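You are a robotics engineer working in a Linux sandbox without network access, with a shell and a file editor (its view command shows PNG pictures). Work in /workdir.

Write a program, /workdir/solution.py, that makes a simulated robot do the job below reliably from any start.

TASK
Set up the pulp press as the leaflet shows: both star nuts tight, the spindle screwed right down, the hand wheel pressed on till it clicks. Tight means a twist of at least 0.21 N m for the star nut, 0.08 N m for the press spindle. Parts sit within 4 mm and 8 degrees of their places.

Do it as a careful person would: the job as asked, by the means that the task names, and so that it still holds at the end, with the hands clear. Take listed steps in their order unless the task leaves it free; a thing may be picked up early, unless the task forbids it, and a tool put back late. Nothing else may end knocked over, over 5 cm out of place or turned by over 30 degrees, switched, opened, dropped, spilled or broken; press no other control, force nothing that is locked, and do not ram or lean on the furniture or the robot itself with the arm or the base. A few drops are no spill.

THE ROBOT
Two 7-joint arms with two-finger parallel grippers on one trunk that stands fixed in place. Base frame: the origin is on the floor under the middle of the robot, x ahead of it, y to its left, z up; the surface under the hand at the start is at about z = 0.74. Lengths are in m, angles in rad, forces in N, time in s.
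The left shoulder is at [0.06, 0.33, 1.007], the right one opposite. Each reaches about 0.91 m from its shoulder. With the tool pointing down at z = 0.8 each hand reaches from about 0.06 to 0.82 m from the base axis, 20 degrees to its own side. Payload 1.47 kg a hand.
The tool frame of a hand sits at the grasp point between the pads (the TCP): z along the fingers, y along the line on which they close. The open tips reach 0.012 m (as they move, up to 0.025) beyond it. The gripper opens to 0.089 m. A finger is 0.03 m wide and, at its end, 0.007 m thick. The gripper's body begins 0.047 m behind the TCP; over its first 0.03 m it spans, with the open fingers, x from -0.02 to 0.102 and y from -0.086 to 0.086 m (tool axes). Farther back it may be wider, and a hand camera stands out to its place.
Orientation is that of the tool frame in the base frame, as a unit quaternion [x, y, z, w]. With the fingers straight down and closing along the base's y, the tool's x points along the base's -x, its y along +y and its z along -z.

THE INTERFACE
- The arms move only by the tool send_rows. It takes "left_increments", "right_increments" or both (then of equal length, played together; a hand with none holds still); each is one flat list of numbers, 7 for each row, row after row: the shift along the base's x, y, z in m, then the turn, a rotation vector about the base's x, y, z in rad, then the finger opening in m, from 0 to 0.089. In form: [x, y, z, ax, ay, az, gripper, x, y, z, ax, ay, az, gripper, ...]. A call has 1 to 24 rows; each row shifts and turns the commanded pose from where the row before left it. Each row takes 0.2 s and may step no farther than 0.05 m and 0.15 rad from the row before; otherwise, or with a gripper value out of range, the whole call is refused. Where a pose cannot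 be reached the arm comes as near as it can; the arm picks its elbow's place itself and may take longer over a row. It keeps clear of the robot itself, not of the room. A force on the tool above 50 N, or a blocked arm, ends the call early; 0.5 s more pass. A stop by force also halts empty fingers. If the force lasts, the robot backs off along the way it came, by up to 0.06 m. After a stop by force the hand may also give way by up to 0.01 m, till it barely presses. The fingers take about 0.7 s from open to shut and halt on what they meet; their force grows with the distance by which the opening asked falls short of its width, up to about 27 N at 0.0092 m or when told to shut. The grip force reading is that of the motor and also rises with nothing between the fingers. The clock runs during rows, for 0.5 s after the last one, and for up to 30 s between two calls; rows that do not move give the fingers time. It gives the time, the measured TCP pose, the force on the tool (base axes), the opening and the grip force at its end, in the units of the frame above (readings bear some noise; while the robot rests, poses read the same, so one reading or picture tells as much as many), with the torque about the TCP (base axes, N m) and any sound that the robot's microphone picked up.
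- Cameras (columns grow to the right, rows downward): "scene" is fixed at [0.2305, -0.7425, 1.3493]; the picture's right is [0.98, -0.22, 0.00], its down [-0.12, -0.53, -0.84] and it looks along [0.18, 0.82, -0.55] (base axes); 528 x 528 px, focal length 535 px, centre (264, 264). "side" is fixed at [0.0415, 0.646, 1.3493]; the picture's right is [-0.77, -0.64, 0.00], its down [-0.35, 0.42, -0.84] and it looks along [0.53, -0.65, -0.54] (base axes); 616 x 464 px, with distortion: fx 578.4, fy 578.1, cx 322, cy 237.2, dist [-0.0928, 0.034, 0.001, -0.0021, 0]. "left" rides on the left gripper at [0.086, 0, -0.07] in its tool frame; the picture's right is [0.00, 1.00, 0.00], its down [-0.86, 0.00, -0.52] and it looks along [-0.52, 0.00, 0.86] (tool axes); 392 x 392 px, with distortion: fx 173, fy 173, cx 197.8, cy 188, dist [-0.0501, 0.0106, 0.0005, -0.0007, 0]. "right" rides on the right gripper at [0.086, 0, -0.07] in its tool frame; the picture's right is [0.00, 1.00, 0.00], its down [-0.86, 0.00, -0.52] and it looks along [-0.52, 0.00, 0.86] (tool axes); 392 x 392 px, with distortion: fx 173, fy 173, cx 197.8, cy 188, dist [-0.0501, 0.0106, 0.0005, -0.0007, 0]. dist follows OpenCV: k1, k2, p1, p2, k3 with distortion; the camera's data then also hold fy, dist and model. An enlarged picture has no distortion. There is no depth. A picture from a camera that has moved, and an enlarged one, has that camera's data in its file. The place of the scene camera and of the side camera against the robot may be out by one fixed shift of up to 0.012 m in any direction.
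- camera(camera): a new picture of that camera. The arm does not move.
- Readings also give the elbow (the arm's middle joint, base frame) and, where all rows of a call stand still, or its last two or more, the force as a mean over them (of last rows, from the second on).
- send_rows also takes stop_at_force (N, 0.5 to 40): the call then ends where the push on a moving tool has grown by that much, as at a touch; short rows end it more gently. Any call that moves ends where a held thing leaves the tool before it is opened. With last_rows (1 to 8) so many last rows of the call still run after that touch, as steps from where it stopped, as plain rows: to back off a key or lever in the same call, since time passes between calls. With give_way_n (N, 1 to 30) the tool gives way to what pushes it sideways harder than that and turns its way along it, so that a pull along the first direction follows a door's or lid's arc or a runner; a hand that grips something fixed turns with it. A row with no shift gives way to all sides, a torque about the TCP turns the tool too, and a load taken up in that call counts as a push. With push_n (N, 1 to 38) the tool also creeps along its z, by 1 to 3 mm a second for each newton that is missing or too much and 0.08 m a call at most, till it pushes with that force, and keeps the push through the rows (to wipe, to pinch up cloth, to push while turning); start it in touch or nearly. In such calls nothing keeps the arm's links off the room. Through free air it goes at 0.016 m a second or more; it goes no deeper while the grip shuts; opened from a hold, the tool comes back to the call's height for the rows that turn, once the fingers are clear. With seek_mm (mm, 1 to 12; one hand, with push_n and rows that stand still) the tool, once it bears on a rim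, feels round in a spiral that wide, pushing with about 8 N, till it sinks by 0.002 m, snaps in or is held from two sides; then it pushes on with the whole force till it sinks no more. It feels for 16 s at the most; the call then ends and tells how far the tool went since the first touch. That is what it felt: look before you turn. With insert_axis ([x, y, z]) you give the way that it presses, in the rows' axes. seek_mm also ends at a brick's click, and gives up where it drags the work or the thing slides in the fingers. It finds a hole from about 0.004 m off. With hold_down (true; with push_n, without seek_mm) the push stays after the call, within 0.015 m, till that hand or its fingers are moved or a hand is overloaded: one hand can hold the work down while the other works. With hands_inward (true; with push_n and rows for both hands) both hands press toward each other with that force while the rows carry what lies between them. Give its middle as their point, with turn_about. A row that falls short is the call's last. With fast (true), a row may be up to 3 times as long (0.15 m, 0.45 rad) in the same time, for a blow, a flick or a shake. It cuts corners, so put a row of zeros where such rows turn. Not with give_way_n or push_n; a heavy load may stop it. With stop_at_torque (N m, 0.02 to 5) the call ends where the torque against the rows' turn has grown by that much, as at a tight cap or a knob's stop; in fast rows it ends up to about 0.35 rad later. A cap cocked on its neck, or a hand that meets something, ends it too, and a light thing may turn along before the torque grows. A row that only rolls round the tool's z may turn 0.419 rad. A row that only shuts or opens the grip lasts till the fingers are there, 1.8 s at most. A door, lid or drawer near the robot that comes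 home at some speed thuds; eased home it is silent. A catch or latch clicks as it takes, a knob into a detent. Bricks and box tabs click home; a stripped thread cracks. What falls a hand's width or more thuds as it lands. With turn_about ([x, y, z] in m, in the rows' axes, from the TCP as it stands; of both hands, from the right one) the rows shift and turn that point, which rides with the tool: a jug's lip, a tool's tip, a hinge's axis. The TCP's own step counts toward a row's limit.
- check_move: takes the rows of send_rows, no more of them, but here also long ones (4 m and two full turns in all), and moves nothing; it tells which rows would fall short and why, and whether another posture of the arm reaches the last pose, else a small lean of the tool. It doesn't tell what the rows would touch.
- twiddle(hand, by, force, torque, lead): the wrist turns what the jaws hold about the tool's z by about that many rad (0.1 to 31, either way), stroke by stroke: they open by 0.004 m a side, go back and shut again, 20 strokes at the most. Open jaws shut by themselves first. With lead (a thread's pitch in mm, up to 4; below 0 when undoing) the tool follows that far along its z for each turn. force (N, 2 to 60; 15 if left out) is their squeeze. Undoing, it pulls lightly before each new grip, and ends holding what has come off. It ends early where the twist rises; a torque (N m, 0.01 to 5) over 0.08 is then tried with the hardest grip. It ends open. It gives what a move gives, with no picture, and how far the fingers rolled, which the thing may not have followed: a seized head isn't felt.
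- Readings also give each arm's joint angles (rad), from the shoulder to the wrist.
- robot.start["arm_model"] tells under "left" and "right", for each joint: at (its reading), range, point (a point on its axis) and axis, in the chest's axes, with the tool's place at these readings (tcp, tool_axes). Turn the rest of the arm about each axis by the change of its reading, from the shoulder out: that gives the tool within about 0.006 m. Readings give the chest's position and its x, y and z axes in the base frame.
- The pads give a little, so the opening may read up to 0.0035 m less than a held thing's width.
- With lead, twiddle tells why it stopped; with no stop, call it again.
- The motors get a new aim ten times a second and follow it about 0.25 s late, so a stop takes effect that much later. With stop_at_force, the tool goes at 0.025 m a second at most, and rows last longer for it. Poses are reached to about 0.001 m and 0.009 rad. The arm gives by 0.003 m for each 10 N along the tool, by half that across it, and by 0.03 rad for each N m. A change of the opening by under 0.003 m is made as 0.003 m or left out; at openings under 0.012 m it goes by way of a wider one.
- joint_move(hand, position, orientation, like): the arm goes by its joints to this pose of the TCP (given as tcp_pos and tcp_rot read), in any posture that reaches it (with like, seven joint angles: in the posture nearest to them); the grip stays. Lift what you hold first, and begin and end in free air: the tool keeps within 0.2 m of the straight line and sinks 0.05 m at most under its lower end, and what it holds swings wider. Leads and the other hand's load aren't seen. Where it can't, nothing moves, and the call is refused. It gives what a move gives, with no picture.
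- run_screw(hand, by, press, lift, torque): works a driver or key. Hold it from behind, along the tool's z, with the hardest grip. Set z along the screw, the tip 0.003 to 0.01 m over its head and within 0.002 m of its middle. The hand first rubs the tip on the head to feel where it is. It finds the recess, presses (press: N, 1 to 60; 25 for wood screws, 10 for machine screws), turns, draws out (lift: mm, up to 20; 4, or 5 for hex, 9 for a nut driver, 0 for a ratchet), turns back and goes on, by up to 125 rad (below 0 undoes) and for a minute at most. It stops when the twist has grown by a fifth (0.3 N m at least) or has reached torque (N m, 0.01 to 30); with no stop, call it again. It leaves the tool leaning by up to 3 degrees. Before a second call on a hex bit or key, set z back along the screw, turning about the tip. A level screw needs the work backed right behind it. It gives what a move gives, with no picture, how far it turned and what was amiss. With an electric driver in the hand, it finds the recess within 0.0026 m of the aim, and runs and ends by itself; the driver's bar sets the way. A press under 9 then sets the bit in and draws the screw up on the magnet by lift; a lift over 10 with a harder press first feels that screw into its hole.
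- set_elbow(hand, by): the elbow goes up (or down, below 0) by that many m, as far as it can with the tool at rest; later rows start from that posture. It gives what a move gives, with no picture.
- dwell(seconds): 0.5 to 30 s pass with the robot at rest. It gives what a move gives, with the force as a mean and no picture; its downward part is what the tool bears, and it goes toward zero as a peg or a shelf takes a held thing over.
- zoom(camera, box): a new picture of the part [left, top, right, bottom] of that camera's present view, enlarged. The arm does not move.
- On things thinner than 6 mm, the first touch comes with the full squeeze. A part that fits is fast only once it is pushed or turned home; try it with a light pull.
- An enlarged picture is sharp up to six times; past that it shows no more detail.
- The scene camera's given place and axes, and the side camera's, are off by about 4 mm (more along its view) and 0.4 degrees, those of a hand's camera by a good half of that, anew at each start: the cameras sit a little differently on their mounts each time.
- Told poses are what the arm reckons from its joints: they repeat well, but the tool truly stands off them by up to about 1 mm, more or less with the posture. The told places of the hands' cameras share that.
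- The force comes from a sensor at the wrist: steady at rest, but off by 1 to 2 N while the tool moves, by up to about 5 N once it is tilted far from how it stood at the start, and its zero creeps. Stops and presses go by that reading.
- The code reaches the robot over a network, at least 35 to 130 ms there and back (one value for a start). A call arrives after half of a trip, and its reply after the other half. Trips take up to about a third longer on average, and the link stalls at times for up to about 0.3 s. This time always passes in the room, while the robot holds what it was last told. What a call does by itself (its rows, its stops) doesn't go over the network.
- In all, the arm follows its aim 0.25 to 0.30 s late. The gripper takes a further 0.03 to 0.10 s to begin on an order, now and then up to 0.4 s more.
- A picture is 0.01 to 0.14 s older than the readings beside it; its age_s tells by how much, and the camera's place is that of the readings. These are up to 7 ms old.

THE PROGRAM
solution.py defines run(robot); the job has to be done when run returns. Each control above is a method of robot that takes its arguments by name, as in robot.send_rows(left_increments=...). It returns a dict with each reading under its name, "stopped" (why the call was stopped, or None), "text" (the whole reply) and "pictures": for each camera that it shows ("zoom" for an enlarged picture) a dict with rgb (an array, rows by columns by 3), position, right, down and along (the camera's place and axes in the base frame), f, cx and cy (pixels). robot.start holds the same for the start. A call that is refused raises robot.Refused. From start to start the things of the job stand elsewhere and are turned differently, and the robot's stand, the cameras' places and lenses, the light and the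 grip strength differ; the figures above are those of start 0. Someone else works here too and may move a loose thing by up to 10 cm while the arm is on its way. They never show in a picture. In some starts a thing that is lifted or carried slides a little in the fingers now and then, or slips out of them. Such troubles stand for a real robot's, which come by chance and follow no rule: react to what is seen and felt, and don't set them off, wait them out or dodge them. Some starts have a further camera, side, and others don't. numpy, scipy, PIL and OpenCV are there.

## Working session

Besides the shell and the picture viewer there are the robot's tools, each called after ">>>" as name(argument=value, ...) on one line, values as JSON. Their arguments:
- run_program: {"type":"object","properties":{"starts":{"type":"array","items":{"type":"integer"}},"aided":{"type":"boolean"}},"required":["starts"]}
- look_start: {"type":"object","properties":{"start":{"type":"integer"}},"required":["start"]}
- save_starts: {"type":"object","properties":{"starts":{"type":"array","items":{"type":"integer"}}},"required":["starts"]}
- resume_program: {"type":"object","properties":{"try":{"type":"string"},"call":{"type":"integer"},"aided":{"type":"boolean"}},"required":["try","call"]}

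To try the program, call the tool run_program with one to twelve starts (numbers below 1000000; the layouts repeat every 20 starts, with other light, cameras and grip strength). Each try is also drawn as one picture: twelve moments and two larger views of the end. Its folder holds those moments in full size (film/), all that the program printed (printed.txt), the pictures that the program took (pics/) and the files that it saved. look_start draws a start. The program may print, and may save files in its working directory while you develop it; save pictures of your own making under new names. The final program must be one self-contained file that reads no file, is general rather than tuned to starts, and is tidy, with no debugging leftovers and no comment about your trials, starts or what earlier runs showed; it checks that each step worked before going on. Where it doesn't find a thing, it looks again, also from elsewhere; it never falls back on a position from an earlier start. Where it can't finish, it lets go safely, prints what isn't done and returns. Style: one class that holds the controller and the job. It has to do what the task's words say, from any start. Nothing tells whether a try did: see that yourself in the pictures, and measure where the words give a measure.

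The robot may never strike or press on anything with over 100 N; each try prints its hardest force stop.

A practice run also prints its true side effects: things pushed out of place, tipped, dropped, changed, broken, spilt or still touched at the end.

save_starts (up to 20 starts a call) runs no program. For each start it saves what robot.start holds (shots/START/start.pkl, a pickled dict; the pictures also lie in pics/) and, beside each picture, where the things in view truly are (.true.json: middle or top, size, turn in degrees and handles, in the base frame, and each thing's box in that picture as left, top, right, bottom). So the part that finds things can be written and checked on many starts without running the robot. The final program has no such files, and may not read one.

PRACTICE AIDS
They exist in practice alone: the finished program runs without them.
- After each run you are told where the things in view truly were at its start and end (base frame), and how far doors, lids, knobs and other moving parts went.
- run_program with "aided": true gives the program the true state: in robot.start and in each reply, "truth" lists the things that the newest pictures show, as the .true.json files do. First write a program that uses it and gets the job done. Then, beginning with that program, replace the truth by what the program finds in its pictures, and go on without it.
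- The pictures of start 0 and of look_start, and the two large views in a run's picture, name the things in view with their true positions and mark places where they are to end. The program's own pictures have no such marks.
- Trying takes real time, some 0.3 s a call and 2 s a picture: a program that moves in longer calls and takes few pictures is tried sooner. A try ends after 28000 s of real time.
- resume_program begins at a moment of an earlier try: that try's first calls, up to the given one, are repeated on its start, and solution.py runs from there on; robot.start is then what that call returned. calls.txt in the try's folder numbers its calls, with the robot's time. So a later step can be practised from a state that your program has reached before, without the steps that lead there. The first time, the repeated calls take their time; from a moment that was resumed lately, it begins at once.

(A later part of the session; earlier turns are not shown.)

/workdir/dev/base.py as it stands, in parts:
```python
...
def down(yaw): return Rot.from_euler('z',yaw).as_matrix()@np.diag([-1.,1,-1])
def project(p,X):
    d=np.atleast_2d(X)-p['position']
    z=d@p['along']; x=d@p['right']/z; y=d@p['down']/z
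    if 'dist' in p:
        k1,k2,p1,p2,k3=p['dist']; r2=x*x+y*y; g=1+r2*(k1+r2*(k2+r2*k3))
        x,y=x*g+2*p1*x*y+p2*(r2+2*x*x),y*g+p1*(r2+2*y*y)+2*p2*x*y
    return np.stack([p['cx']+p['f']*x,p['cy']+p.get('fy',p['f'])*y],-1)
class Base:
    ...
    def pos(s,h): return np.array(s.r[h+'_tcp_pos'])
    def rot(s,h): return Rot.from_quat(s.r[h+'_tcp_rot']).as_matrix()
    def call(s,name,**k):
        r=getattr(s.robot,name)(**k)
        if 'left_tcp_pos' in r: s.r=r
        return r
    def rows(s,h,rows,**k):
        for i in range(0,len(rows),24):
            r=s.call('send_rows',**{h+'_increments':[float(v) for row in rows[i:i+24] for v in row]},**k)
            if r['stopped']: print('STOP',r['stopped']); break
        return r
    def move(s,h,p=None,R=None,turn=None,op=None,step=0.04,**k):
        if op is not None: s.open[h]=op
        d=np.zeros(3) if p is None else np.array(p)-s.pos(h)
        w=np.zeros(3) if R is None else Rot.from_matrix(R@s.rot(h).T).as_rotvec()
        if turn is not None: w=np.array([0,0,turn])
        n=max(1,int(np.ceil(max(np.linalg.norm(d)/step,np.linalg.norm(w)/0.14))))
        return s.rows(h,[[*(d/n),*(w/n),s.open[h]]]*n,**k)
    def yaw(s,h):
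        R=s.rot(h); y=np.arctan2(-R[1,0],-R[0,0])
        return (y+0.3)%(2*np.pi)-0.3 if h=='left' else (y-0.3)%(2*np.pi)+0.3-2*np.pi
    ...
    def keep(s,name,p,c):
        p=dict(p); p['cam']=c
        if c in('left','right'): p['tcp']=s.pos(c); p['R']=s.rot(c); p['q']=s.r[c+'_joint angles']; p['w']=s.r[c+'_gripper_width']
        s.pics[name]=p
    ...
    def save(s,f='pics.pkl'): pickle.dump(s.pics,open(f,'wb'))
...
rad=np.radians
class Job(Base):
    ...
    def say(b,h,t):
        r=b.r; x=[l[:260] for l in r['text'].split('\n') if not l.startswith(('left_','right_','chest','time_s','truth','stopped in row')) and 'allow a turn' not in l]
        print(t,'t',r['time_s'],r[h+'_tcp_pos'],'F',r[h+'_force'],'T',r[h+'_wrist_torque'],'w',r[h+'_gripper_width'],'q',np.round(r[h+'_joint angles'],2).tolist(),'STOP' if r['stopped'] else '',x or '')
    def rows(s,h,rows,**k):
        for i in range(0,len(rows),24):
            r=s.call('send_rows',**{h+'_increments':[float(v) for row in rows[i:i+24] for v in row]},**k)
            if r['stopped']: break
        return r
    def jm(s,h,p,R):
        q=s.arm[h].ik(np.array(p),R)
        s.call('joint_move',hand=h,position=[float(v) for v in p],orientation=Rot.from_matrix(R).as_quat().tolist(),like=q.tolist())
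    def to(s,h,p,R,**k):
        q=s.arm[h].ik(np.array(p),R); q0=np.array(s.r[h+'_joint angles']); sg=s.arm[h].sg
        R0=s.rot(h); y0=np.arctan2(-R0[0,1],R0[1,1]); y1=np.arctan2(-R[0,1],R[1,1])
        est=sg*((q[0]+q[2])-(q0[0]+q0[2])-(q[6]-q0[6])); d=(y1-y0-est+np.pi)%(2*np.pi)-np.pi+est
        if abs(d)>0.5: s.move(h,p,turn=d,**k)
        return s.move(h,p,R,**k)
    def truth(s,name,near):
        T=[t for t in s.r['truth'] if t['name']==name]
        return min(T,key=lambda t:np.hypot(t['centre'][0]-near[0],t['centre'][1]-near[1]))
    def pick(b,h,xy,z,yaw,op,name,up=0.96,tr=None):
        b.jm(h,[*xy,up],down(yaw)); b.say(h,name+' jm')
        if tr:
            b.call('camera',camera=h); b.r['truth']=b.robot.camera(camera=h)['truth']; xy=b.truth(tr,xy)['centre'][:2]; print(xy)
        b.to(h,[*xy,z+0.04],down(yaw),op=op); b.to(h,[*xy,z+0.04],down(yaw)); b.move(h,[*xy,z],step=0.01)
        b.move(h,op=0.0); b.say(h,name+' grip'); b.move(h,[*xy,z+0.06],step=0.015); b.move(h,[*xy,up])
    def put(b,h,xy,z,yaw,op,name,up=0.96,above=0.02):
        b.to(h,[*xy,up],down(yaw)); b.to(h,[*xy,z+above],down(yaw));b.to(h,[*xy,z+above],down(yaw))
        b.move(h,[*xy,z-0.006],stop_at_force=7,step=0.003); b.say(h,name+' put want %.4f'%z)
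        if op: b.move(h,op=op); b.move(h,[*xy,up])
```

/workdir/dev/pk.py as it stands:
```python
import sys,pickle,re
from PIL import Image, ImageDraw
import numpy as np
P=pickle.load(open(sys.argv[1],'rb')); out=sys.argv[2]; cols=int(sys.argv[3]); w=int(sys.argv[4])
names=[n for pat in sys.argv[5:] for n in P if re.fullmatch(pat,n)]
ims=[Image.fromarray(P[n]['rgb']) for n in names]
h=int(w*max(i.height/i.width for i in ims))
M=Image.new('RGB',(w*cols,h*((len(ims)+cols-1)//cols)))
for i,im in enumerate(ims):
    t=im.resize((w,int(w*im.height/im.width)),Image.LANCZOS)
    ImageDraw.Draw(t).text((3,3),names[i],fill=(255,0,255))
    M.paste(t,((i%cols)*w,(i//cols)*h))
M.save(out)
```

View /workdir/dev/a.png

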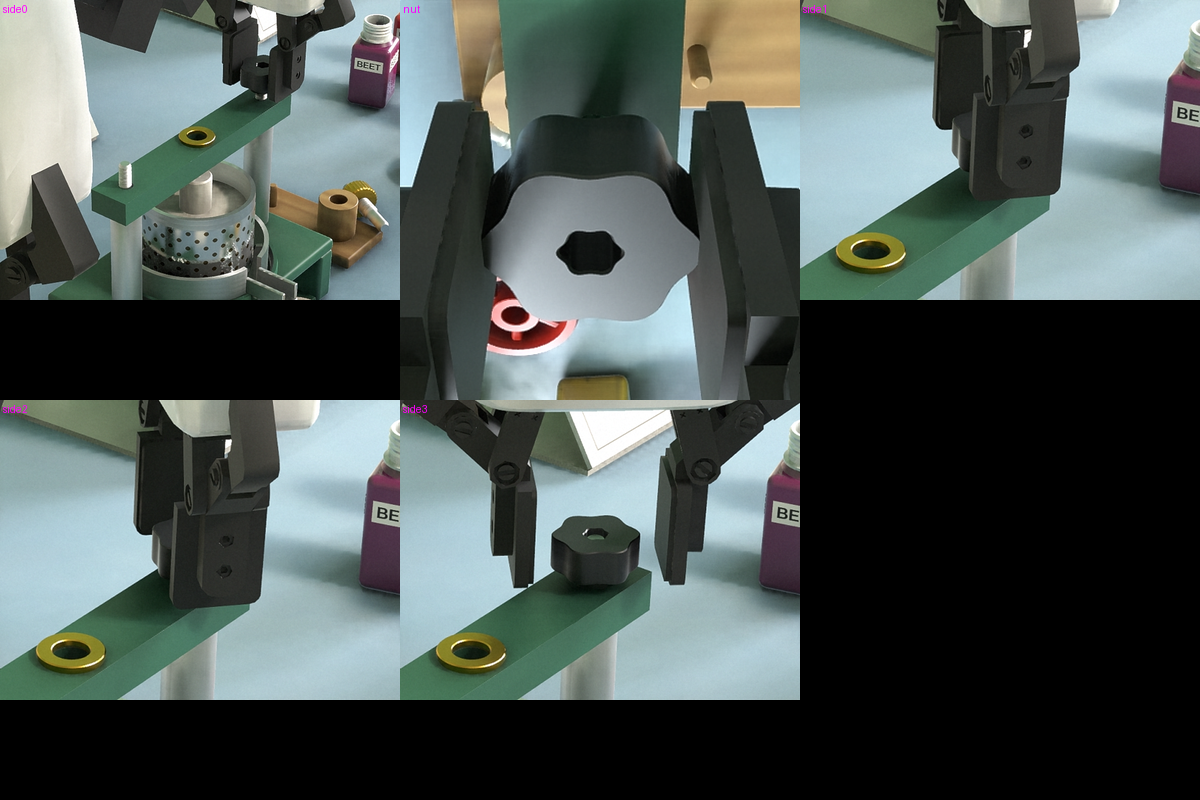

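```bash
cd /workdir
cat dev/base.py > solution.py; cat >> solution.py <<'E'
def run(robot):
    b=Job(robot); pick,put=b.pick,b.put; h='right'
    if not b.r.get('pictures') or 'right' not in b.r['pictures']:
        b.r=dict(b.r); 
    S=np.array([0.513,0.020]); sy=rad(-89.7); ex=np.array([np.cos(sy),np.sin(sy)]); ey=np.array([-ex[1],ex[0]])
    b.call('dwell',seconds=0.5); b.open[h]=0.047
    def zoom(c,X,r,name):
        p=robot.camera(camera=c)['pictures'][c]; uv=project(p,np.array(X)+r*np.vstack([p['right'],-p['right'],p['down'],-p['down']]))
        m=(uv.min(0)+uv.max(0))/2; hw=max((uv.max(0)-uv.min(0)).max()/2,33)
        b.keep(name,robot.zoom(camera=c,box=[float(v) for v in(*(m-hw),*(m+hw))])['pictures']['zoom'],c)
    b.move(h,op=0); b.say(h,'grip')
    for k in range(10):
        b.rows(h,[[0,0,0,0,0,-0.01,0]]+[[0]*7]*3); b.say(h,'turn')
        if abs(b.r[h+'_wrist_torque'][2])>0.3: break
    b.move(h,op=0.05); b.move(h,b.pos(h)+[0,0,0.06])
    pick(h,[0.353,-0.228],0.767,rad(-83),0.05,'nut'); put(h,S-0.073*ex,0.925,rad(0),0,'nut',above=0.02)
    # own strokes
    for k in range(10):
        z=b.pos(h)[2]; n=13; a=np.radians(300)/n
        b.rows(h,[[0,0,-0.00125*a/6.283,0,0,-a,0]]*n,stop_at_torque=0.15); b.say(h,'stroke')
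        if b.r['stopped']: break
        b.rows(h,[[0,0,0,0,0,0,0.042]]+[[0,0,0,0,0,a,0.042]]*n+[[0,0,0,0,0,0,0.042]]*2+[[0]*7]); b.say(h,'back')
    for k in range(12):
        b.rows(h,[[0,0,0,0,0,-0.02,0]]+[[0]*7]*3); b.say(h,'turn')
        if abs(b.r[h+'_wrist_torque'][2])>0.3: break
    b.move(h,op=0.05); b.move(h,b.pos(h)+[0,0,0.06])
    zoom('side',[*S,0.88],0.1,'side0')
    b.save()
E
```

```text
(no output)
```

>>> resume_program(try="005_start0", call=121, aided=true)

```text
start 0: the program ran to its end; ended at 439 s after 49 calls; force stops 0; side effects: none; picture: runs/006_start0/film.png
truly, at the start (base frame, m): press stand middle [0.484, 0.02, 0.824], turned -90.0 degrees; catch cup middle [0.387, 0.249, 0.76], turned -96.0 degrees; spouted pan middle [0.645, 0.209, 0.752], turned -96.0 degrees; pulp basket middle [0.501, 0.242, 0.77], turned -85.0 degrees; pressing plate middle [0.361, 0.164, 0.755], turned -86.0 degrees; press column middle [0.61, -0.128, 0.793], turned -90.0 degrees; press column middle [0.55, -0.128, 0.793], turned -90.0 degrees; press beam middle [0.347, -0.065, 0.749], turned 92.0 degrees; star nut middle [0.425, -0.11, 0.749], turned 92.0 degrees; star nut middle [0.353, -0.228, 0.749], turned -113.0 degrees; press spindle middle [0.486, -0.166, 0.755], turned -119.0 degrees; hand wheel middle [0.475, -0.265, 0.748], turned 28.0 degrees; kale shot bottle middle [0.43, -0.345, 0.78], turned -95.0 degrees; peg board middle [0.55, -0.128, 0.76], turned -90.0 degrees; ginger shot bottle middle [0.51, -0.345, 0.78], turned -85.0 degrees; beet shot bottle middle [0.59, -0.345, 0.78], turned -75.0 degrees
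truly, at the end (base frame, m): press stand middle [0.484, 0.02, 0.824], turned -90.0 degrees; catch cup middle [0.427, 0.02, 0.765], turned -116.0 degrees; spouted pan middle [0.499, 0.02, 0.802], turned -89.0 degrees; pulp basket middle [0.513, 0.019, 0.824], turned -85.0 degrees; pressing plate middle [0.514, 0.02, 0.849], turned -86.0 degrees; press column middle [0.512, 0.093, 0.833], turned -90.0 degrees; press column middle [0.513, -0.052, 0.833], turned -90.0 degrees; press beam middle [0.513, 0.02, 0.885], turned 90.0 degrees; star nut middle [0.513, -0.053, 0.901], turned 72.0 degrees; star nut middle [0.513, 0.093, 0.901], turned -45.0 degrees; press spindle middle [0.485, -0.166, 0.755], turned -118.0 degrees; hand wheel middle [0.475, -0.265, 0.748], turned 28.0 degrees; peg board middle [0.549, -0.128, 0.76], turned -90.0 degrees; pulp press leaflet middle [0.838, 0.076, 0.873], turned -92.0 degrees
1, 0.41, 1.23, 2.62]  
back t 401.7 [0.5125, 0.0927, 0.9209] F [-0.2, -0.4, -0.2] T [-0.02, -0.02, 0.01] w 0.0307 q [0.6, 0.56, 0.2, 1.42, -0.12, 1.18, -2.32]  
stroke t 404.9 [0.5129, 0.0922, 0.9197] F [3.3, -0.2, -0.3] T [0.03, 0.02, 0.02] w 0.0307 q [1.23, 0.64, -0.66, 1.41, 0.4, 1.22, 2.62]  
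back t 410.0 [0.5116, 0.0928, 0.9194] F [-0.1, 1.1, 0.1] T [0.02, -0.03, 0.01] w 0.0307 q [0.6, 0.56, 0.2, 1.42, -0.11, 1.18, -2.33]  
stroke t 413.3 [0.5122, 0.0916, 0.9185] F [0.3, -2.7, 0.3] T [-0.03, 0.01, 0.02] w 0.0307 q [1.23, 0.65, -0.67, 1.41, 0.4, 1.23, 2.62]  
back t 417.9 [0.5121, 0.0926, 0.9179] F [-1.3, 0.2, 0.1] T [-0.02, 0.01, -0.01] w 0.0307 q [0.6, 0.56, 0.2, 1.42, -0.11, 1.18, -2.33]  
stroke t 419.4 [0.5127, 0.0934, 0.9177] F [-3.0, -1.4, 1.3] T [0.13, -0.25, -0.18] w 0.0307 q [0.71, 0.55, 0.05, 1.43, -0.02, 1.16, -1.27] STOP 
turn t 420.8 [0.5127, 0.0934, 0.9177] F [1.2, 1.2, -0.4] T [-0.18, 0.38, 0.17] w 0.0307 q [0.71, 0.55, 0.05, 1.43, -0.02, 1.16, -1.26]  
turn t 422.3 [0.5127, 0.0934, 0.9176] F [-0.9, -0.2, -0.4] T [0.27, -0.41, 0.02] w 0.0307 q [0.71, 0.55, 0.05, 1.43, -0.02, 1.16, -1.25]  
turn t 423.7 [0.5127, 0.0934, 0.9176] F [-1.9, -1.2, 1.3] T [-0.06, -0.21, 0.05] w 0.0307 q [0.72, 0.55, 0.04, 1.43, -0.02, 1.16, -1.23]  
turn t 425.1 [0.5127, 0.0934, 0.9175] F [0.8, 0.3, 0.5] T [-0.23, 0.42, 0.17] w 0.0307 q [0.72, 0.55, 0.04, 1.43, -0.01, 1.16, -1.21]  
turn t 426.6 [0.5127, 0.0935, 0.9175] F [1.3, 0.6, -0.4] T [-0.13, 0.46, 0.11] w 0.0307 q [0.72, 0.55, 0.04, 1.43, -0.01, 1.16, -1.19]  
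turn t 428.0 [0.5127, 0.0935, 0.9175] F [-0.5, -0.6, -0.3] T [0.27, -0.39, 0.03] w 0.0307 q [0.72, 0.55, 0.04, 1.43, -0.01, 1.16, -1.17]  
turn t 429.5 [0.5127, 0.0935, 0.9175] F [0.2, 0.2, -0.3] T [0.19, -0.32, 0.05] w 0.0307 q [0.73, 0.55, 0.03, 1.43, -0.01, 1.16, -1.15]  
turn t 430.9 [0.5127, 0.0935, 0.9175] F [1.2, 0.9, -0.2] T [-0.13, 0.36, 0.19] w 0.0307 q [0.73, 0.55, 0.03, 1.43, -0.01, 1.16, -1.13]  
turn t 432.4 [0.5128, 0.0935, 0.9174] F [0.5, -0.1, 0.2] T [-0.13, 0.35, 0.28] w 0.0307 q [0.73, 0.55, 0.03, 1.43, -0.01, 1.16, -1.11]  
turn t 433.8 [0.5128, 0.0936, 0.9174] F [-0.7, -0.6, 0.6] T [-0.14, 0.11, 0.11] w 0.0307 q [0.73, 0.55, 0.02, 1.43, -0.01, 1.16, -1.09]  
turn t 435.3 [0.5128, 0.0936, 0.9174] F [-0.1, -0.2, 0.0] T [0.21, -0.21, 0.09] w 0.0307 q [0.74, 0.55, 0.02, 1.43, -0.0, 1.16, -1.08]  
turn t 436.7 [0.5128, 0.0936, 0.9174] F [0.5, 0.2, -0.1] T [0.22, -0.08, 0.22] w 0.0307 q [0.74, 0.55, 0.02, 1.43, -0.0, 1.16, -1.06]
```

```bash
cd /workdir; ls runs; cat runs/006*/printed.txt | cut -c1-330; tail -1 runs/006*/calls.txt
```

```text
002_start0
003_start0
004_start0
005_start0
006_start0
grip t 335.6 [0.5129, -0.053, 0.9197] F [1.4, 1.1, -0.2] T [-0.19, 0.34, 0.1] w 0.0307 q [0.46, 0.24, 0.1, 1.88, -0.04, 1.01, 1.42]  
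turn t 337.0 [0.5129, -0.0529, 0.9196] F [2.1, 1.0, -0.2] T [0.22, -0.07, 0.2] w 0.0307 q [0.46, 0.24, 0.1, 1.88, -0.04, 1.01, 1.42]  
turn t 338.5 [0.5129, -0.0529, 0.9195] F [2.0, 1.1, 0.0] T [0.08, -0.23, 0.33] w 0.0307 q [0.46, 0.24, 0.1, 1.88, -0.04, 1.01, 1.43]  
nut jm t 344.5 [0.3528, -0.228, 0.9595] F [-0.2, -0.2, -0.6] T [0.03, -0.03, 0.0] w 0.0499 q [0.35, -0.55, -0.01, 2.57, -0.01, 1.12, -1.35]  
nut grip t 349.5 [0.3522, -0.2275, 0.7677] F [0.1, 0.2, 0.4] T [-0.02, -0.01, 0.0] w 0.0307 q [0.35, -0.07, -0.02, 2.82, -0.0, 0.38, -1.35]  
nut put want 0.9250 t 361.9 [0.5124, 0.0929, 0.9274] F [-0.1, -0.2, 0.5] T [-0.05, -0.01, 0.0] w 0.0307 q [0.61, 0.55, 0.19, 1.41, -0.11, 1.19, -2.33] STOP 
stroke t 365.1 [0.5127, 0.0921, 0.9261] F [0.7, -2.1, -0.4] T [-0.01, -0.01, -0.02] w 0.0307 q [1.23, 0.65, -0.68, 1.4, 0.41, 1.24, 2.62]  
back t 369.9 [0.5118, 0.0927, 0.9261] F [-0.2, 0.7, -0.1] T [-0.01, -0.06, 0.0] w 0.0307 q [0.58, 0.56, 0.22, 1.41, -0.13, 1.19, -2.32]  
stroke t 373.3 [0.5125, 0.0915, 0.925] F [0.8, -2.3, 0.0] T [-0.03, 0.05, 0.02] w 0.0307 q [1.23, 0.64, -0.68, 1.4, 0.41, 1.24, 2.62]  
back t 378.3 [0.5127, 0.0927, 0.9249] F [0.4, 0.2, -0.2] T [0.0, 0.04, 0.01] w 0.0307 q [0.58, 0.56, 0.23, 1.41, -0.13, 1.19, -2.32]  
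stroke t 381.5 [0.5127, 0.0924, 0.9237] F [2.8, 0.3, 1.1] T [-0.01, -0.01, 0.03] w 0.0307 q [1.23, 0.65, -0.68, 1.4, 0.41, 1.24, 2.62]  
back t 386.0 [0.5122, 0.0925, 0.9234] F [-0.2, 0.3, -0.2] T [-0.04, -0.05, 0.01] w 0.0307 q [0.6, 0.56, 0.21, 1.42, -0.12, 1.18, -2.32]  
stroke t 389.3 [0.5126, 0.0919, 0.9226] F [0.0, -2.8, 1.9] T [-0.07, -0.17, -0.02] w 0.0307 q [1.24, 0.65, -0.69, 1.4, 0.42, 1.23, 2.61]  
back t 393.9 [0.512, 0.0926, 0.9222] F [-0.1, 0.3, -0.1] T [0.0, -0.01, 0.0] w 0.0307 q [0.59, 0.56, 0.22, 1.41, -0.12, 1.19, -2.32]  
stroke t 397.1 [0.5124, 0.0919, 0.9213] F [0.2, -2.6, 1.2] T [-0.02, -0.07, 0.02] w 0.0307 q [1.24, 0.65, -0.69, 1.41, 0.41, 1.23, 2.62]  
back t 401.7 [0.5125, 0.0927, 0.9209] F [-0.2, -0.4, -0.2] T [-0.02, -0.02, 0.01] w 0.0307 q [0.6, 0.56, 0.2, 1.42, -0.12, 1.18, -2.32]  
stroke t 404.9 [0.5129, 0.0922, 0.9197] F [3.3, -0.2, -0.3] T [0.03, 0.02, 0.02] w 0.0307 q [1.23, 0.64, -0.66, 1.41, 0.4, 1.22, 2.62]  
back t 410.0 [0.5116, 0.0928, 0.9194] F [-0.1, 1.1, 0.1] T [0.02, -0.03, 0.01] w 0.0307 q [0.6, 0.56, 0.2, 1.42, -0.11, 1.18, -2.33]  
stroke t 413.3 [0.5122, 0.0916, 0.9185] F [0.3, -2.7, 0.3] T [-0.03, 0.01, 0.02] w 0.0307 q [1.23, 0.65, -0.67, 1.41, 0.4, 1.23, 2.62]  
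back t 417.9 [0.5121, 0.0926, 0.9179] F [-1.3, 0.2, 0.1] T [-0.02, 0.01, -0.01] w 0.0307 q [0.6, 0.56, 0.2, 1.42, -0.11, 1.18, -2.33]  
stroke t 419.4 [0.5127, 0.0934, 0.9177] F [-3.0, -1.4, 1.3] T [0.13, -0.25, -0.18] w 0.0307 q [0.71, 0.55, 0.05, 1.43, -0.02, 1.16, -1.27] STOP 
turn t 420.8 [0.5127, 0.0934, 0.9177] F [1.2, 1.2, -0.4] T [-0.18, 0.38, 0.17] w 0.0307 q [0.71, 0.55, 0.05, 1.43, -0.02, 1.16, -1.26]  
turn t 422.3 [0.5127, 0.0934, 0.9176] F [-0.9, -0.2, -0.4] T [0.27, -0.41, 0.02] w 0.0307 q [0.71, 0.55, 0.05, 1.43, -0.02, 1.16, -1.25]  
turn t 423.7 [0.5127, 0.0934, 0.9176] F [-1.9, -1.2, 1.3] T [-0.06, -0.21, 0.05] w 0.0307 q [0.72, 0.55, 0.04, 1.43, -0.02, 1.16, -1.23]  
turn t 425.1 [0.5127, 0.0934, 0.9175] F [0.8, 0.3, 0.5] T [-0.23, 0.42, 0.17] w 0.0307 q [0.72, 0.55, 0.04, 1.43, -0.01, 1.16, -1.21]  
turn t 426.6 [0.5127, 0.0935, 0.9175] F [1.3, 0.6, -0.4] T [-0.13, 0.46, 0.11] w 0.0307 q [0.72, 0.55, 0.04, 1.43, -0.01, 1.16, -1.19]  
turn t 428.0 [0.5127, 0.0935, 0.9175] F [-0.5, -0.6, -0.3] T [0.27, -0.39, 0.03] w 0.0307 q [0.72, 0.55, 0.04, 1.43, -0.01, 1.16, -1.17]  
turn t 429.5 [0.5127, 0.0935, 0.9175] F [0.2, 0.2, -0.3] T [0.19, -0.32, 0.05] w 0.0307 q [0.73, 0.55, 0.03, 1.43, -0.01, 1.16, -1.15]  
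turn t 430.9 [0.5127, 0.0935, 0.9175] F [1.2, 0.9, -0.2] T [-0.13, 0.36, 0.19] w 0.0307 q [0.73, 0.55, 0.03, 1.43, -0.01, 1.16, -1.13]  
turn t 432.4 [0.5128, 0.0935, 0.9174] F [0.5, -0.1, 0.2] T [-0.13, 0.35, 0.28] w 0.0307 q [0.73, 0.55, 0.03, 1.43, -0.01, 1.16, -1.11]  
turn t 433.8 [0.5128, 0.0936, 0.9174] F [-0.7, -0.6, 0.6] T [-0.14, 0.11, 0.11] w 0.0307 q [0.73, 0.55, 0.02, 1.43, -0.01, 1.16, -1.09]  
turn t 435.3 [0.5128, 0.0936, 0.9174] F [-0.1, -0.2, 0.0] T [0.21, -0.21, 0.09] w 0.0307 q [0.74, 0.55, 0.02, 1.43, -0.0, 1.16, -1.08]  
turn t 436.7 [0.5128, 0.0936, 0.9174] F [0.5, 0.2, -0.1] T [0.22, -0.08, 0.22] w 0.0307 q [0.74, 0.55, 0.02, 1.43, -0.0, 1.16, -1.06]  
170 439.3 s zoom
```

```bash
cd /workdir; tail -12 runs/006_start0/calls.txt | tr '\n' ';'
cat dev/base.py > solution.py; cat >> solution.py <<'E'
def run(robot):
    b=Job(robot); pick,put=b.pick,b.put; h='right'
    S=np.array([0.513,0.020]); sy=rad(-89.7); ex=np.array([np.cos(sy),np.sin(sy)]); ey=np.array([-ex[1],ex[0]])
    b.call('dwell',seconds=0.5); b.open[h]=0.045
    def zoom(c,X,r,name):
        p=robot.camera(camera=c)['pictures'][c]; uv=project(p,np.array(X)+r*np.vstack([p['right'],-p['right'],p['down'],-p['down']]))
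        m=(uv.min(0)+uv.max(0))/2; hw=max((uv.max(0)-uv.min(0)).max()/2,33)
        b.keep(name,robot.zoom(camera=c,box=[float(v) for v in(*(m-hw),*(m+hw))])['pictures']['zoom'],c)
    b.move(h,op=0.045); zoom(h,b.pos(h)-[0,0,0.015],0.03,'nut0')
    b.move(h,turn=rad(22)); b.move(h,op=0); b.say(h,'grip'); zoom(h,b.pos(h)-[0,0,0.015],0.03,'nut1')
    for k in range(10):
        b.rows(h,[[0,0,0,0,0,-0.02,0]]+[[0]*7]*3); b.say(h,'turn')
        if abs(b.r[h+'_wrist_torque'][2])>0.32: break
    b.move(h,op=0.05); b.move(h,b.pos(h)+[0,0,0.08])
    up=np.array([0,0,1.]); u=np.array([np.cos(rad(152)),np.sin(rad(152)),0]); be=rad(30)
    x=u*np.cos(be)+up*np.sin(be); z=u*np.sin(be)-up*np.cos(be); R=np.stack([x,np.cross(z,x),z],1)
    C=np.array([0.485,-0.166,0.755])-0.013*u; C[2]=0.754
    c=np.array([-0.003,0,0.025-0.0065]); p=C-R@c
    b.jm(h,p+[0,0,0.2],R); b.say(h,'jm'); b.to(h,p+[0,0,0.04],R,op=0.042); b.to(h,p+[0,0,0.04],R); zoom(h,C,0.05,'pre')
    b.move(h,p,R,step=0.005,stop_at_force=7); b.say(h,'down'); b.move(h,op=0); b.say(h,'grip'); zoom(h,C,0.05,'held0')
    b.move(h,p+[0,0,0.1],step=0.02); b.move(h,p+[0,0,0.26]); zoom(h,b.pos(h)+b.rot(h)@c,0.05,'held1')
    al=rad(93)-be; d=np.array([1.,0,0]); z=-up*np.cos(al)+d*np.sin(al); x=-up*np.sin(al)-d*np.cos(al); R2=np.stack([x,np.cross(z,x),z],1)
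    top=np.array([*S,0.895+0.04]); p=top-R2@c
    b.move(h,R=down(b.yaw(h))); b.to(h,p+[0,0,0.08],down(0)); b.move(h,R=R2); b.say(h,'tilted'); b.move(h,p+[0,0,0.008],R2); b.move(h,p+[0,0,0.008],R2); b.say(h,'over')
    zoom(h,top-[0,0,0.02],0.05,'over'); zoom('side',top-[0,0,0.02],0.06,'side0')
    b.move(h,p-[0,0,0.02],step=0.002,stop_at_force=6); b.say(h,'in %s'%(b.pos(h)-p)); zoom('side',top-[0,0,0.02],0.06,'side1')
    b.save()
E
```

```text
159 426.6 s send_rows;160 428.0 s send_rows;161 429.5 s send_rows;162 430.9 s send_rows;163 432.4 s send_rows;164 433.8 s send_rows;165 435.3 s send_rows;166 436.7 s send_rows;167 437.9 s send_rows;168 439.0 s send_rows;169 439.1 s camera;170 439.3 s zoom;
```

>>> resume_program(try="006_start0", call=165, aided=true)

```text
start 0: the program ran to its end; ended at 480 s after 45 calls; force stops 0; side effects: none; picture: runs/007_start0/film.png
truly, at the start (base frame, m): press stand middle [0.484, 0.02, 0.824], turned -90.0 degrees; catch cup middle [0.387, 0.249, 0.76], turned -96.0 degrees; spouted pan middle [0.645, 0.209, 0.752], turned -96.0 degrees; pulp basket middle [0.501, 0.242, 0.77], turned -85.0 degrees; pressing plate middle [0.361, 0.164, 0.755], turned -86.0 degrees; press column middle [0.61, -0.128, 0.793], turned -90.0 degrees; press column middle [0.55, -0.128, 0.793], turned -90.0 degrees; press beam middle [0.347, -0.065, 0.749], turned 92.0 degrees; star nut middle [0.425, -0.11, 0.749], turned 92.0 degrees; star nut middle [0.353, -0.228, 0.749], turned -113.0 degrees; press spindle middle [0.486, -0.166, 0.755], turned -119.0 degrees; hand wheel middle [0.475, -0.265, 0.748], turned 28.0 degrees; kale shot bottle middle [0.43, -0.345, 0.78], turned -95.0 degrees; peg board middle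 [0.55, -0.128, 0.76], turned -90.0 degrees; ginger shot bottle middle [0.51, -0.345, 0.78], turned -85.0 degrees; beet shot bottle middle [0.59, -0.345, 0.78], turned -75.0 degrees
truly, at the end (base frame, m): press stand middle [0.484, 0.02, 0.824], turned -90.0 degrees; catch cup middle [0.427, 0.02, 0.765], turned -116.0 degrees; spouted pan middle [0.499, 0.02, 0.802], turned -89.0 degrees; pulp basket middle [0.513, 0.019, 0.824], turned -85.0 degrees; pressing plate middle [0.514, 0.02, 0.849], turned -86.0 degrees; press column middle [0.512, 0.093, 0.833], turned -90.0 degrees; press column middle [0.513, -0.052, 0.833], turned -90.0 degrees; press beam middle [0.513, 0.02, 0.885], turned 90.0 degrees; star nut middle [0.513, -0.053, 0.901], turned 72.0 degrees; star nut middle [0.513, 0.093, 0.901], turned -51.0 degrees; press spindle middle [0.486, -0.164, 0.755], turned -116.0 degrees; hand wheel middle [0.475, -0.265, 0.748], turned 28.0 degrees; peg board middle [0.548, -0.128, 0.76], turned -90.0 degrees; pulp press leaflet middle [0.838, 0.076, 0.873], turned -92.0 degrees; ginger shot bottle middle [0.51, -0.345, 0.78], turned -85.0 degrees; kale shot bottle middle [0.43, -0.345, 0.78], turned -95.0 degrees
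grip t 440.0 [0.5124, 0.0937, 0.9175] F [1.6, 1.5, -0.4] T [-0.06, 0.14, 0.0] w 0.0316 q [0.68, 0.55, 0.09, 1.43, -0.04, 1.16, -1.43]  
turn t 441.7 [0.5124, 0.0938, 0.9174] F [0.0, 0.0, -0.2] T [0.05, -0.07, 0.15] w 0.0316 q [0.68, 0.55, 0.09, 1.43, -0.04, 1.16, -1.42]  
turn t 443.1 [0.5124, 0.0938, 0.9174] F [-0.3, -0.5, 0.7] T [-0.04, 0.03, 0.17] w 0.0316 q [0.69, 0.56, 0.09, 1.43, -0.04, 1.16, -1.4]  
turn t 444.6 [0.5124, 0.0939, 0.9171] F [0.6, 0.7, 0.5] T [-0.15, 0.28, 0.14] w 0.0316 q [0.69, 0.55, 0.08, 1.43, -0.04, 1.16, -1.37]  
turn t 446.0 [0.5124, 0.0939, 0.9171] F [1.0, 0.6, -0.3] T [0.16, -0.28, 0.2] w 0.0316 q [0.69, 0.56, 0.08, 1.42, -0.04, 1.16, -1.36]  
turn t 447.5 [0.5124, 0.094, 0.917] F [0.7, 0.8, -0.5] T [-0.06, 0.18, 0.15] w 0.0316 q [0.7, 0.56, 0.08, 1.43, -0.04, 1.16, -1.34]  
turn t 448.9 [0.5124, 0.0941, 0.917] F [1.8, 1.3, -0.5] T [0.0, 0.19, 0.2] w 0.0316 q [0.7, 0.56, 0.08, 1.42, -0.04, 1.16, -1.32]  
turn t 450.4 [0.5124, 0.0941, 0.917] F [1.7, 3.0, -0.5] T [0.2, -0.23, 0.12] w 0.0316 q [0.7, 0.55, 0.07, 1.43, -0.04, 1.16, -1.3]  
turn t 451.8 [0.5124, 0.0941, 0.9171] F [2.8, 3.4, -0.4] T [0.11, 0.07, 0.13] w 0.0316 q [0.7, 0.55, 0.07, 1.43, -0.04, 1.16, -1.28]  
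turn t 453.2 [0.5125, 0.094, 0.9171] F [2.6, 4.1, -0.2] T [0.1, -0.17, 0.1] w 0.0316 q [0.7, 0.55, 0.07, 1.43, -0.03, 1.16, -1.26]  
turn t 454.7 [0.5125, 0.094, 0.9171] F [3.0, 4.4, -0.5] T [-0.17, 0.32, 0.17] w 0.0316 q [0.7, 0.55, 0.06, 1.43, -0.03, 1.16, -1.24]  
jm t 459.2 [0.5028, -0.1749, 0.9713] F [-0.1, 0.0, -0.1] T [0.04, 0.0, -0.02] w 0.0496 q [0.13, 0.33, 0.05, 1.61, 0.3, 1.62, -2.52]  
down t 463.7 [0.502, -0.175, 0.795] F [0.0, -0.2, 0.1] T [0.04, -0.02, -0.03] w 0.0415 q [0.17, 0.54, 0.03, 1.82, 0.33, 1.22, -2.65] STOP 
grip t 464.9 [0.503, -0.1749, 0.7967] F [0.3, -0.4, 2.8] T [0.04, -0.02, -0.03] w 0.0 q [0.17, 0.54, 0.02, 1.82, 0.32, 1.22, -2.64]  
tilted t 473.9 [0.4953, 0.0206, 1.0211] F [0.1, 0.1, -0.7] T [-0.06, -0.1, -0.04] w 0.0 q [0.52, -0.04, 0.36, 2.24, -1.52, 0.74, -1.12]  
over t 475.9 [0.4948, 0.0193, 0.9488] F [0.7, -0.1, -0.3] T [-0.04, -0.02, -0.01] w 0.0 q [0.53, 0.1, 0.37, 2.27, -1.7, 0.81, -0.9]  
in [-0.00025441 -0.0006     -0.0204258 ] t 480.1 [0.4949, 0.0194, 0.9203] F [0.5, 0.2, -0.1] T [-0.06, -0.01, -0.04] w 0.0 q [0.54, 0.17, 0.37, 2.28, -1.77, 0.84, -0.82]
```

```bash
cd /workdir; d=$(ls -d runs/* | tail -1); echo $d; head -8 $d/printed.txt | cut -c1-200; tail -2 $d/calls.txt; python3 dev/pk.py $d/pics.pkl dev/a.png 4 380 '.*'
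```

```text
runs/007_start0
grip t 440.0 [0.5124, 0.0937, 0.9175] F [1.6, 1.5, -0.4] T [-0.06, 0.14, 0.0] w 0.0316 q [0.68, 0.55, 0.09, 1.43, -0.04, 1.16, -1.43]  
turn t 441.7 [0.5124, 0.0938, 0.9174] F [0.0, 0.0, -0.2] T [0.05, -0.07, 0.15] w 0.0316 q [0.68, 0.55, 0.09, 1.43, -0.04, 1.16, -1.42]  
turn t 443.1 [0.5124, 0.0938, 0.9174] F [-0.3, -0.5, 0.7] T [-0.04, 0.03, 0.17] w 0.0316 q [0.69, 0.56, 0.09, 1.43, -0.04, 1.16, -1.4]  
turn t 444.6 [0.5124, 0.0939, 0.9171] F [0.6, 0.7, 0.5] T [-0.15, 0.28, 0.14] w 0.0316 q [0.69, 0.55, 0.08, 1.43, -0.04, 1.16, -1.37]  
turn t 446.0 [0.5124, 0.0939, 0.9171] F [1.0, 0.6, -0.3] T [0.16, -0.28, 0.2] w 0.0316 q [0.69, 0.56, 0.08, 1.42, -0.04, 1.16, -1.36]  
turn t 447.5 [0.5124, 0.094, 0.917] F [0.7, 0.8, -0.5] T [-0.06, 0.18, 0.15] w 0.0316 q [0.7, 0.56, 0.08, 1.43, -0.04, 1.16, -1.34]  
turn t 448.9 [0.5124, 0.0941, 0.917] F [1.8, 1.3, -0.5] T [0.0, 0.19, 0.2] w 0.0316 q [0.7, 0.56, 0.08, 1.42, -0.04, 1.16, -1.32]  
turn t 450.4 [0.5124, 0.0941, 0.917] F [1.7, 3.0, -0.5] T [0.2, -0.23, 0.12] w 0.0316 q [0.7, 0.55, 0.07, 1.43, -0.04, 1.16, -1.3]  
209 480.2 s camera
210 480.3 s zoom
```

View /workdir/dev/a.png

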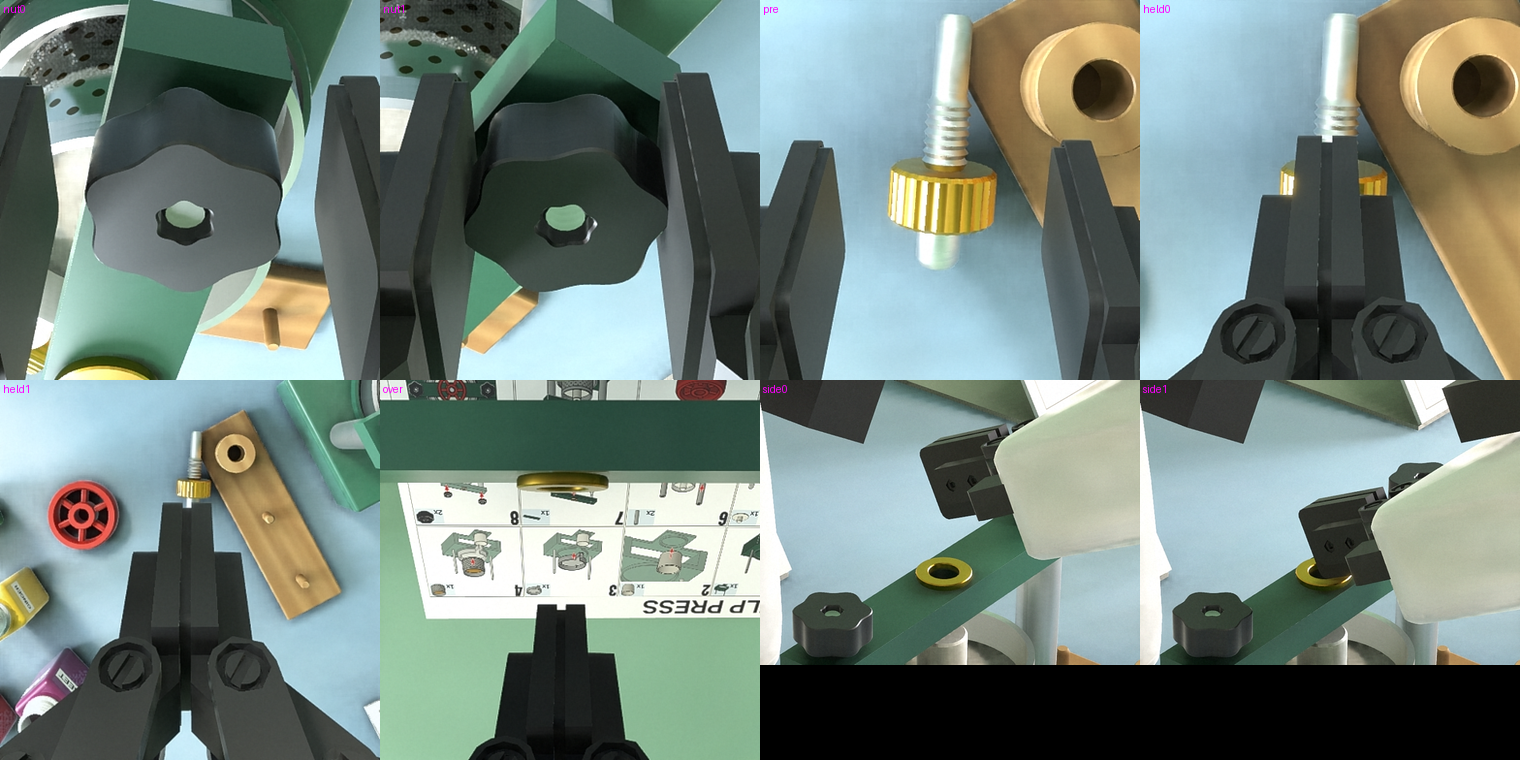

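```bash
cd /workdir
cat dev/base.py > solution.py; cat >> solution.py <<'E'
def run(robot):
    b=Job(robot); pick,put=b.pick,b.put; h='right'
    S=np.array([0.513,0.020]); sy=rad(-89.7); ex=np.array([np.cos(sy),np.sin(sy)]); ey=np.array([-ex[1],ex[0]])
    b.call('dwell',seconds=0.5); b.open[h]=0.045
    def zoom(c,X,r,name):
        p=robot.camera(camera=c)['pictures'][c]; uv=project(p,np.array(X)+r*np.vstack([p['right'],-p['right'],p['down'],-p['down']]))
        m=(uv.min(0)+uv.max(0))/2; hw=max((uv.max(0)-uv.min(0)).max()/2,33)
        b.keep(name,robot.zoom(camera=c,box=[float(v) for v in(*(m-hw),*(m+hw))])['pictures']['zoom'],c)
    def tr(n,at):
        b.r['truth']=robot.camera(camera='side')['truth']; t=b.truth(n,at); print('   truth',n,t['centre'],t['yaw'],t['tilt'])
    N=S-0.073*ex
    b.move(h,op=0.045); b.move(h,b.pos(h)+[0,0,0.003]); tr('star nut',N)
    for tq in(0.22,0.3,0.4):
        b.call('twiddle',hand=h,by=2.5,force=27,torque=tq,lead=1.25); b.say(h,'tw %s'%tq); tr('star nut',N)
    b.move(h,op=0)
    for k in range(3):
        b.rows(h,[[0,0,0,0,0,-0.02,0]]); b.call('dwell',seconds=1); print(b.r[h+'_wrist_torque'],b.r[h+'_gripper_width'],end=''); b.call('dwell',seconds=1); print(b.r[h+'_wrist_torque'])
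    b.move(h,op=0.05); b.move(h,b.pos(h)+[0,0,0.08]); tr('star nut',N)
    up=np.array([0,0,1.]); u=np.array([np.cos(rad(152)),np.sin(rad(152)),0])
    x=-u; z=-up; R=np.stack([x,np.cross(z,x),z],1)
    C=np.array([0.485,-0.166,0.755])-0.013*u; C[2]=0.754
    c=np.array([-0.004,0,0.015]); p=C-R@c
    b.jm(h,p+[0,0,0.2],R); b.to(h,p+[0,0,0.04],R,op=0.038); b.to(h,p+[0,0,0.04],R)
    b.move(h,p,R,step=0.005,stop_at_force=7); b.say(h,'down'); b.move(h,op=0); b.say(h,'grip'); zoom(h,C,0.05,'held0')
    b.move(h,p+[0,0,0.1],step=0.02); b.move(h,p+[0,0,0.26]); zoom(h,b.pos(h)+b.rot(h)@c,0.05,'held1')
    al=rad(87); d=np.array([1.,0,0]); z=-up*np.cos(al)+d*np.sin(al); x=up*np.sin(al)+d*np.cos(al); R2=np.stack([x,np.cross(z,x),z],1)
    top=np.array([*S,0.895+0.046]); p=top-R2@c
    b.to(h,p+[0,0,0.08],down(np.pi)); b.move(h,R=R2); b.say(h,'tilted'); b.move(h,p+[0,0,0.008],R2); b.move(h,p+[0,0,0.008],R2); b.say(h,'over'); print(b.r[h+'_elbow'])
    zoom(h,top-[0,0,0.02],0.05,'over'); zoom('side',top-[0,0,0.02],0.06,'side0')
    b.move(h,p-[0,0,0.03],step=0.002,stop_at_force=6); b.say(h,'in %s'%(b.pos(h)-p)); tr('press spindle',S)
    b.move(h,op=0.045); b.move(h,b.pos(h)+[-0.0,0,0.07]); tr('press spindle',S);  zoom('side',top-[0,0,0.02],0.06,'side1')
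    b.save()
E
```

```text
(no output)
```

>>> resume_program(try="006_start0", call=165, aided=true)

```text
start 0: the program ran to its end; ended at 516 s after 49 calls; force stops 0; side effects: none; picture: runs/008_start0/film.png
truly, at the start (base frame, m): press stand middle [0.484, 0.02, 0.824], turned -90.0 degrees; catch cup middle [0.387, 0.249, 0.76], turned -96.0 degrees; spouted pan middle [0.645, 0.209, 0.752], turned -96.0 degrees; pulp basket middle [0.501, 0.242, 0.77], turned -85.0 degrees; pressing plate middle [0.361, 0.164, 0.755], turned -86.0 degrees; press column middle [0.61, -0.128, 0.793], turned -90.0 degrees; press column middle [0.55, -0.128, 0.793], turned -90.0 degrees; press beam middle [0.347, -0.065, 0.749], turned 92.0 degrees; star nut middle [0.425, -0.11, 0.749], turned 92.0 degrees; star nut middle [0.353, -0.228, 0.749], turned -113.0 degrees; press spindle middle [0.486, -0.166, 0.755], turned -119.0 degrees; hand wheel middle [0.475, -0.265, 0.748], turned 28.0 degrees; kale shot bottle middle [0.43, -0.345, 0.78], turned -95.0 degrees; peg board middle [0.55, -0.128, 0.76], turned -90.0 degrees; ginger shot bottle middle [0.51, -0.345, 0.78], turned -85.0 degrees; beet shot bottle middle [0.59, -0.345, 0.78], turned -75.0 degrees
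truly, at the end (base frame, m): press stand middle [0.484, 0.02, 0.824], turned -90.0 degrees; catch cup middle [0.427, 0.02, 0.765], turned -116.0 degrees; spouted pan middle [0.499, 0.02, 0.802], turned -89.0 degrees; pulp basket middle [0.513, 0.019, 0.824], turned -85.0 degrees; pressing plate middle [0.514, 0.02, 0.849], turned -86.0 degrees; press column middle [0.512, 0.093, 0.833], turned -90.0 degrees; press column middle [0.513, -0.052, 0.833], turned -90.0 degrees; press beam middle [0.513, 0.02, 0.885], turned 90.0 degrees; star nut middle [0.513, -0.053, 0.901], turned 72.0 degrees; star nut middle [0.513, 0.093, 0.901], turned -50.0 degrees; press spindle middle [0.513, 0.02, 0.908], turned -134.0 degrees; hand wheel middle [0.475, -0.265, 0.748], turned 28.0 degrees; peg board middle [0.547, -0.131, 0.76], turned -90.0 degrees; pulp press leaflet middle [0.838, 0.076, 0.873], turned -92.0 degrees; ginger shot bottle middle [0.51, -0.345, 0.78], turned -85.0 degrees; kale shot bottle middle [0.43, -0.345, 0.78], turned -95.0 degrees
   truth star nut [0.513, 0.093, 0.901] -44.0 0
tw 0.22 t 450.5 [0.5129, 0.0935, 0.9204] F [-0.1, -0.2, -0.8] T [0.05, -0.02, -0.01] w 0.0471 q [0.73, 0.55, 0.03, 1.42, -0.01, 1.16, -1.06] STOP ['fingers rolled: 0.0', 'strokes: 2', 'stopped: the twist at the wrist rose to the torque asked for']
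   truth star nut [0.513, 0.093, 0.901] -46.0 0
tw 0.3 t 462.8 [0.5129, 0.0937, 0.9203] F [0.0, -0.1, -0.1] T [0.04, -0.01, -0.01] w 0.0471 q [0.72, 0.55, 0.04, 1.42, -0.01, 1.16, -1.04] STOP ['fingers rolled: 0.017', 'strokes: 2', 'stopped: the twist at the wrist rose to the torque asked for']
   truth star nut [0.513, 0.093, 0.901] -47.0 0
tw 0.4 t 475.2 [0.5126, 0.0943, 0.9201] F [0.0, -0.1, -0.2] T [0.03, 0.01, -0.01] w 0.0471 q [0.72, 0.55, 0.04, 1.42, -0.02, 1.16, -1.02] STOP ['fingers rolled: 0.017', 'strokes: 2', 'stopped: the twist at the wrist rose to the torque asked for']
   truth star nut [0.513, 0.093, 0.901] -48.0 0
[0.02, 0.1, 0.07] 0.0307[0.19, -0.29, -0.03]
[-0.05, -0.16, 0.19] 0.0307[0.24, -0.29, -0.02]
[-0.03, 0.39, 0.2] 0.0307[-0.17, 0.24, 0.27]
   truth star nut [0.513, 0.093, 0.901] -50.0 0
down t 499.1 [0.5004, -0.1732, 0.7746] F [-0.4, 0.0, 1.3] T [0.03, -0.02, -0.01] w 0.0381 q [0.33, 0.32, 0.01, 2.26, 0.0, 0.56, 0.83] STOP 
grip t 500.1 [0.4998, -0.1737, 0.7754] F [1.1, 0.9, 1.5] T [0.09, -0.05, -0.03] w 0.0276 q [0.33, 0.31, 0.01, 2.26, 0.0, 0.56, 0.83]  
tilted t 508.9 [0.4989, 0.0201, 1.0255] F [0.6, 0.4, -1.5] T [-0.09, -0.08, -0.08] w 0.0276 q [0.68, 0.07, 0.33, 2.33, -1.98, 1.18, 2.46]  
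over t 510.8 [0.4984, 0.0196, 0.9541] F [0.4, 0.2, -1.4] T [-0.09, -0.08, -0.05] w 0.0276 q [0.69, 0.24, 0.33, 2.35, -2.06, 1.29, 2.6]  
[0.1401, -0.2419, 1.28]
in [ 7.00991963e-05  1.00000000e-04 -3.47955748e-03] t 513.8 [0.4983, 0.0201, 0.9423] F [0.6, 0.3, -1.6] T [-0.1, -0.11, -0.06] w 0.0276 q [0.7, 0.28, 0.33, 2.34, -2.07, 1.31, 2.62] STOP 
   truth press spindle [0.517, 0.021, 0.924] -147.0 6
   truth press spindle [0.513, 0.02, 0.908] -134.0 0
```

```bash
cd /workdir; d=$(ls -d runs/* | tail -1); echo $d; head -11 $d/printed.txt | cut -c1-300; tail -2 $d/calls.txt; python3 dev/pk.py $d/pics.pkl dev/a.png 5 320 '.*'
```

```text
runs/008_start0
   truth star nut [0.513, 0.093, 0.901] -44.0 0
tw 0.22 t 450.5 [0.5129, 0.0935, 0.9204] F [-0.1, -0.2, -0.8] T [0.05, -0.02, -0.01] w 0.0471 q [0.73, 0.55, 0.03, 1.42, -0.01, 1.16, -1.06] STOP ['fingers rolled: 0.0', 'strokes: 2', 'stopped: the twist at the wrist rose to the torque asked for']
   truth star nut [0.513, 0.093, 0.901] -46.0 0
tw 0.3 t 462.8 [0.5129, 0.0937, 0.9203] F [0.0, -0.1, -0.1] T [0.04, -0.01, -0.01] w 0.0471 q [0.72, 0.55, 0.04, 1.42, -0.01, 1.16, -1.04] STOP ['fingers rolled: 0.017', 'strokes: 2', 'stopped: the twist at the wrist rose to the torque asked for']
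   truth star nut [0.513, 0.093, 0.901] -47.0 0
tw 0.4 t 475.2 [0.5126, 0.0943, 0.9201] F [0.0, -0.1, -0.2] T [0.03, 0.01, -0.01] w 0.0471 q [0.72, 0.55, 0.04, 1.42, -0.02, 1.16, -1.02] STOP ['fingers rolled: 0.017', 'strokes: 2', 'stopped: the twist at the wrist rose to the torque asked for']
   truth star nut [0.513, 0.093, 0.901] -48.0 0
[0.02, 0.1, 0.07] 0.0307[0.19, -0.29, -0.03]
[-0.05, -0.16, 0.19] 0.0307[0.24, -0.29, -0.02]
[-0.03, 0.39, 0.2] 0.0307[-0.17, 0.24, 0.27]
   truth star nut [0.513, 0.093, 0.901] -50.0 0
213 516.3 s camera
214 516.4 s zoom
```

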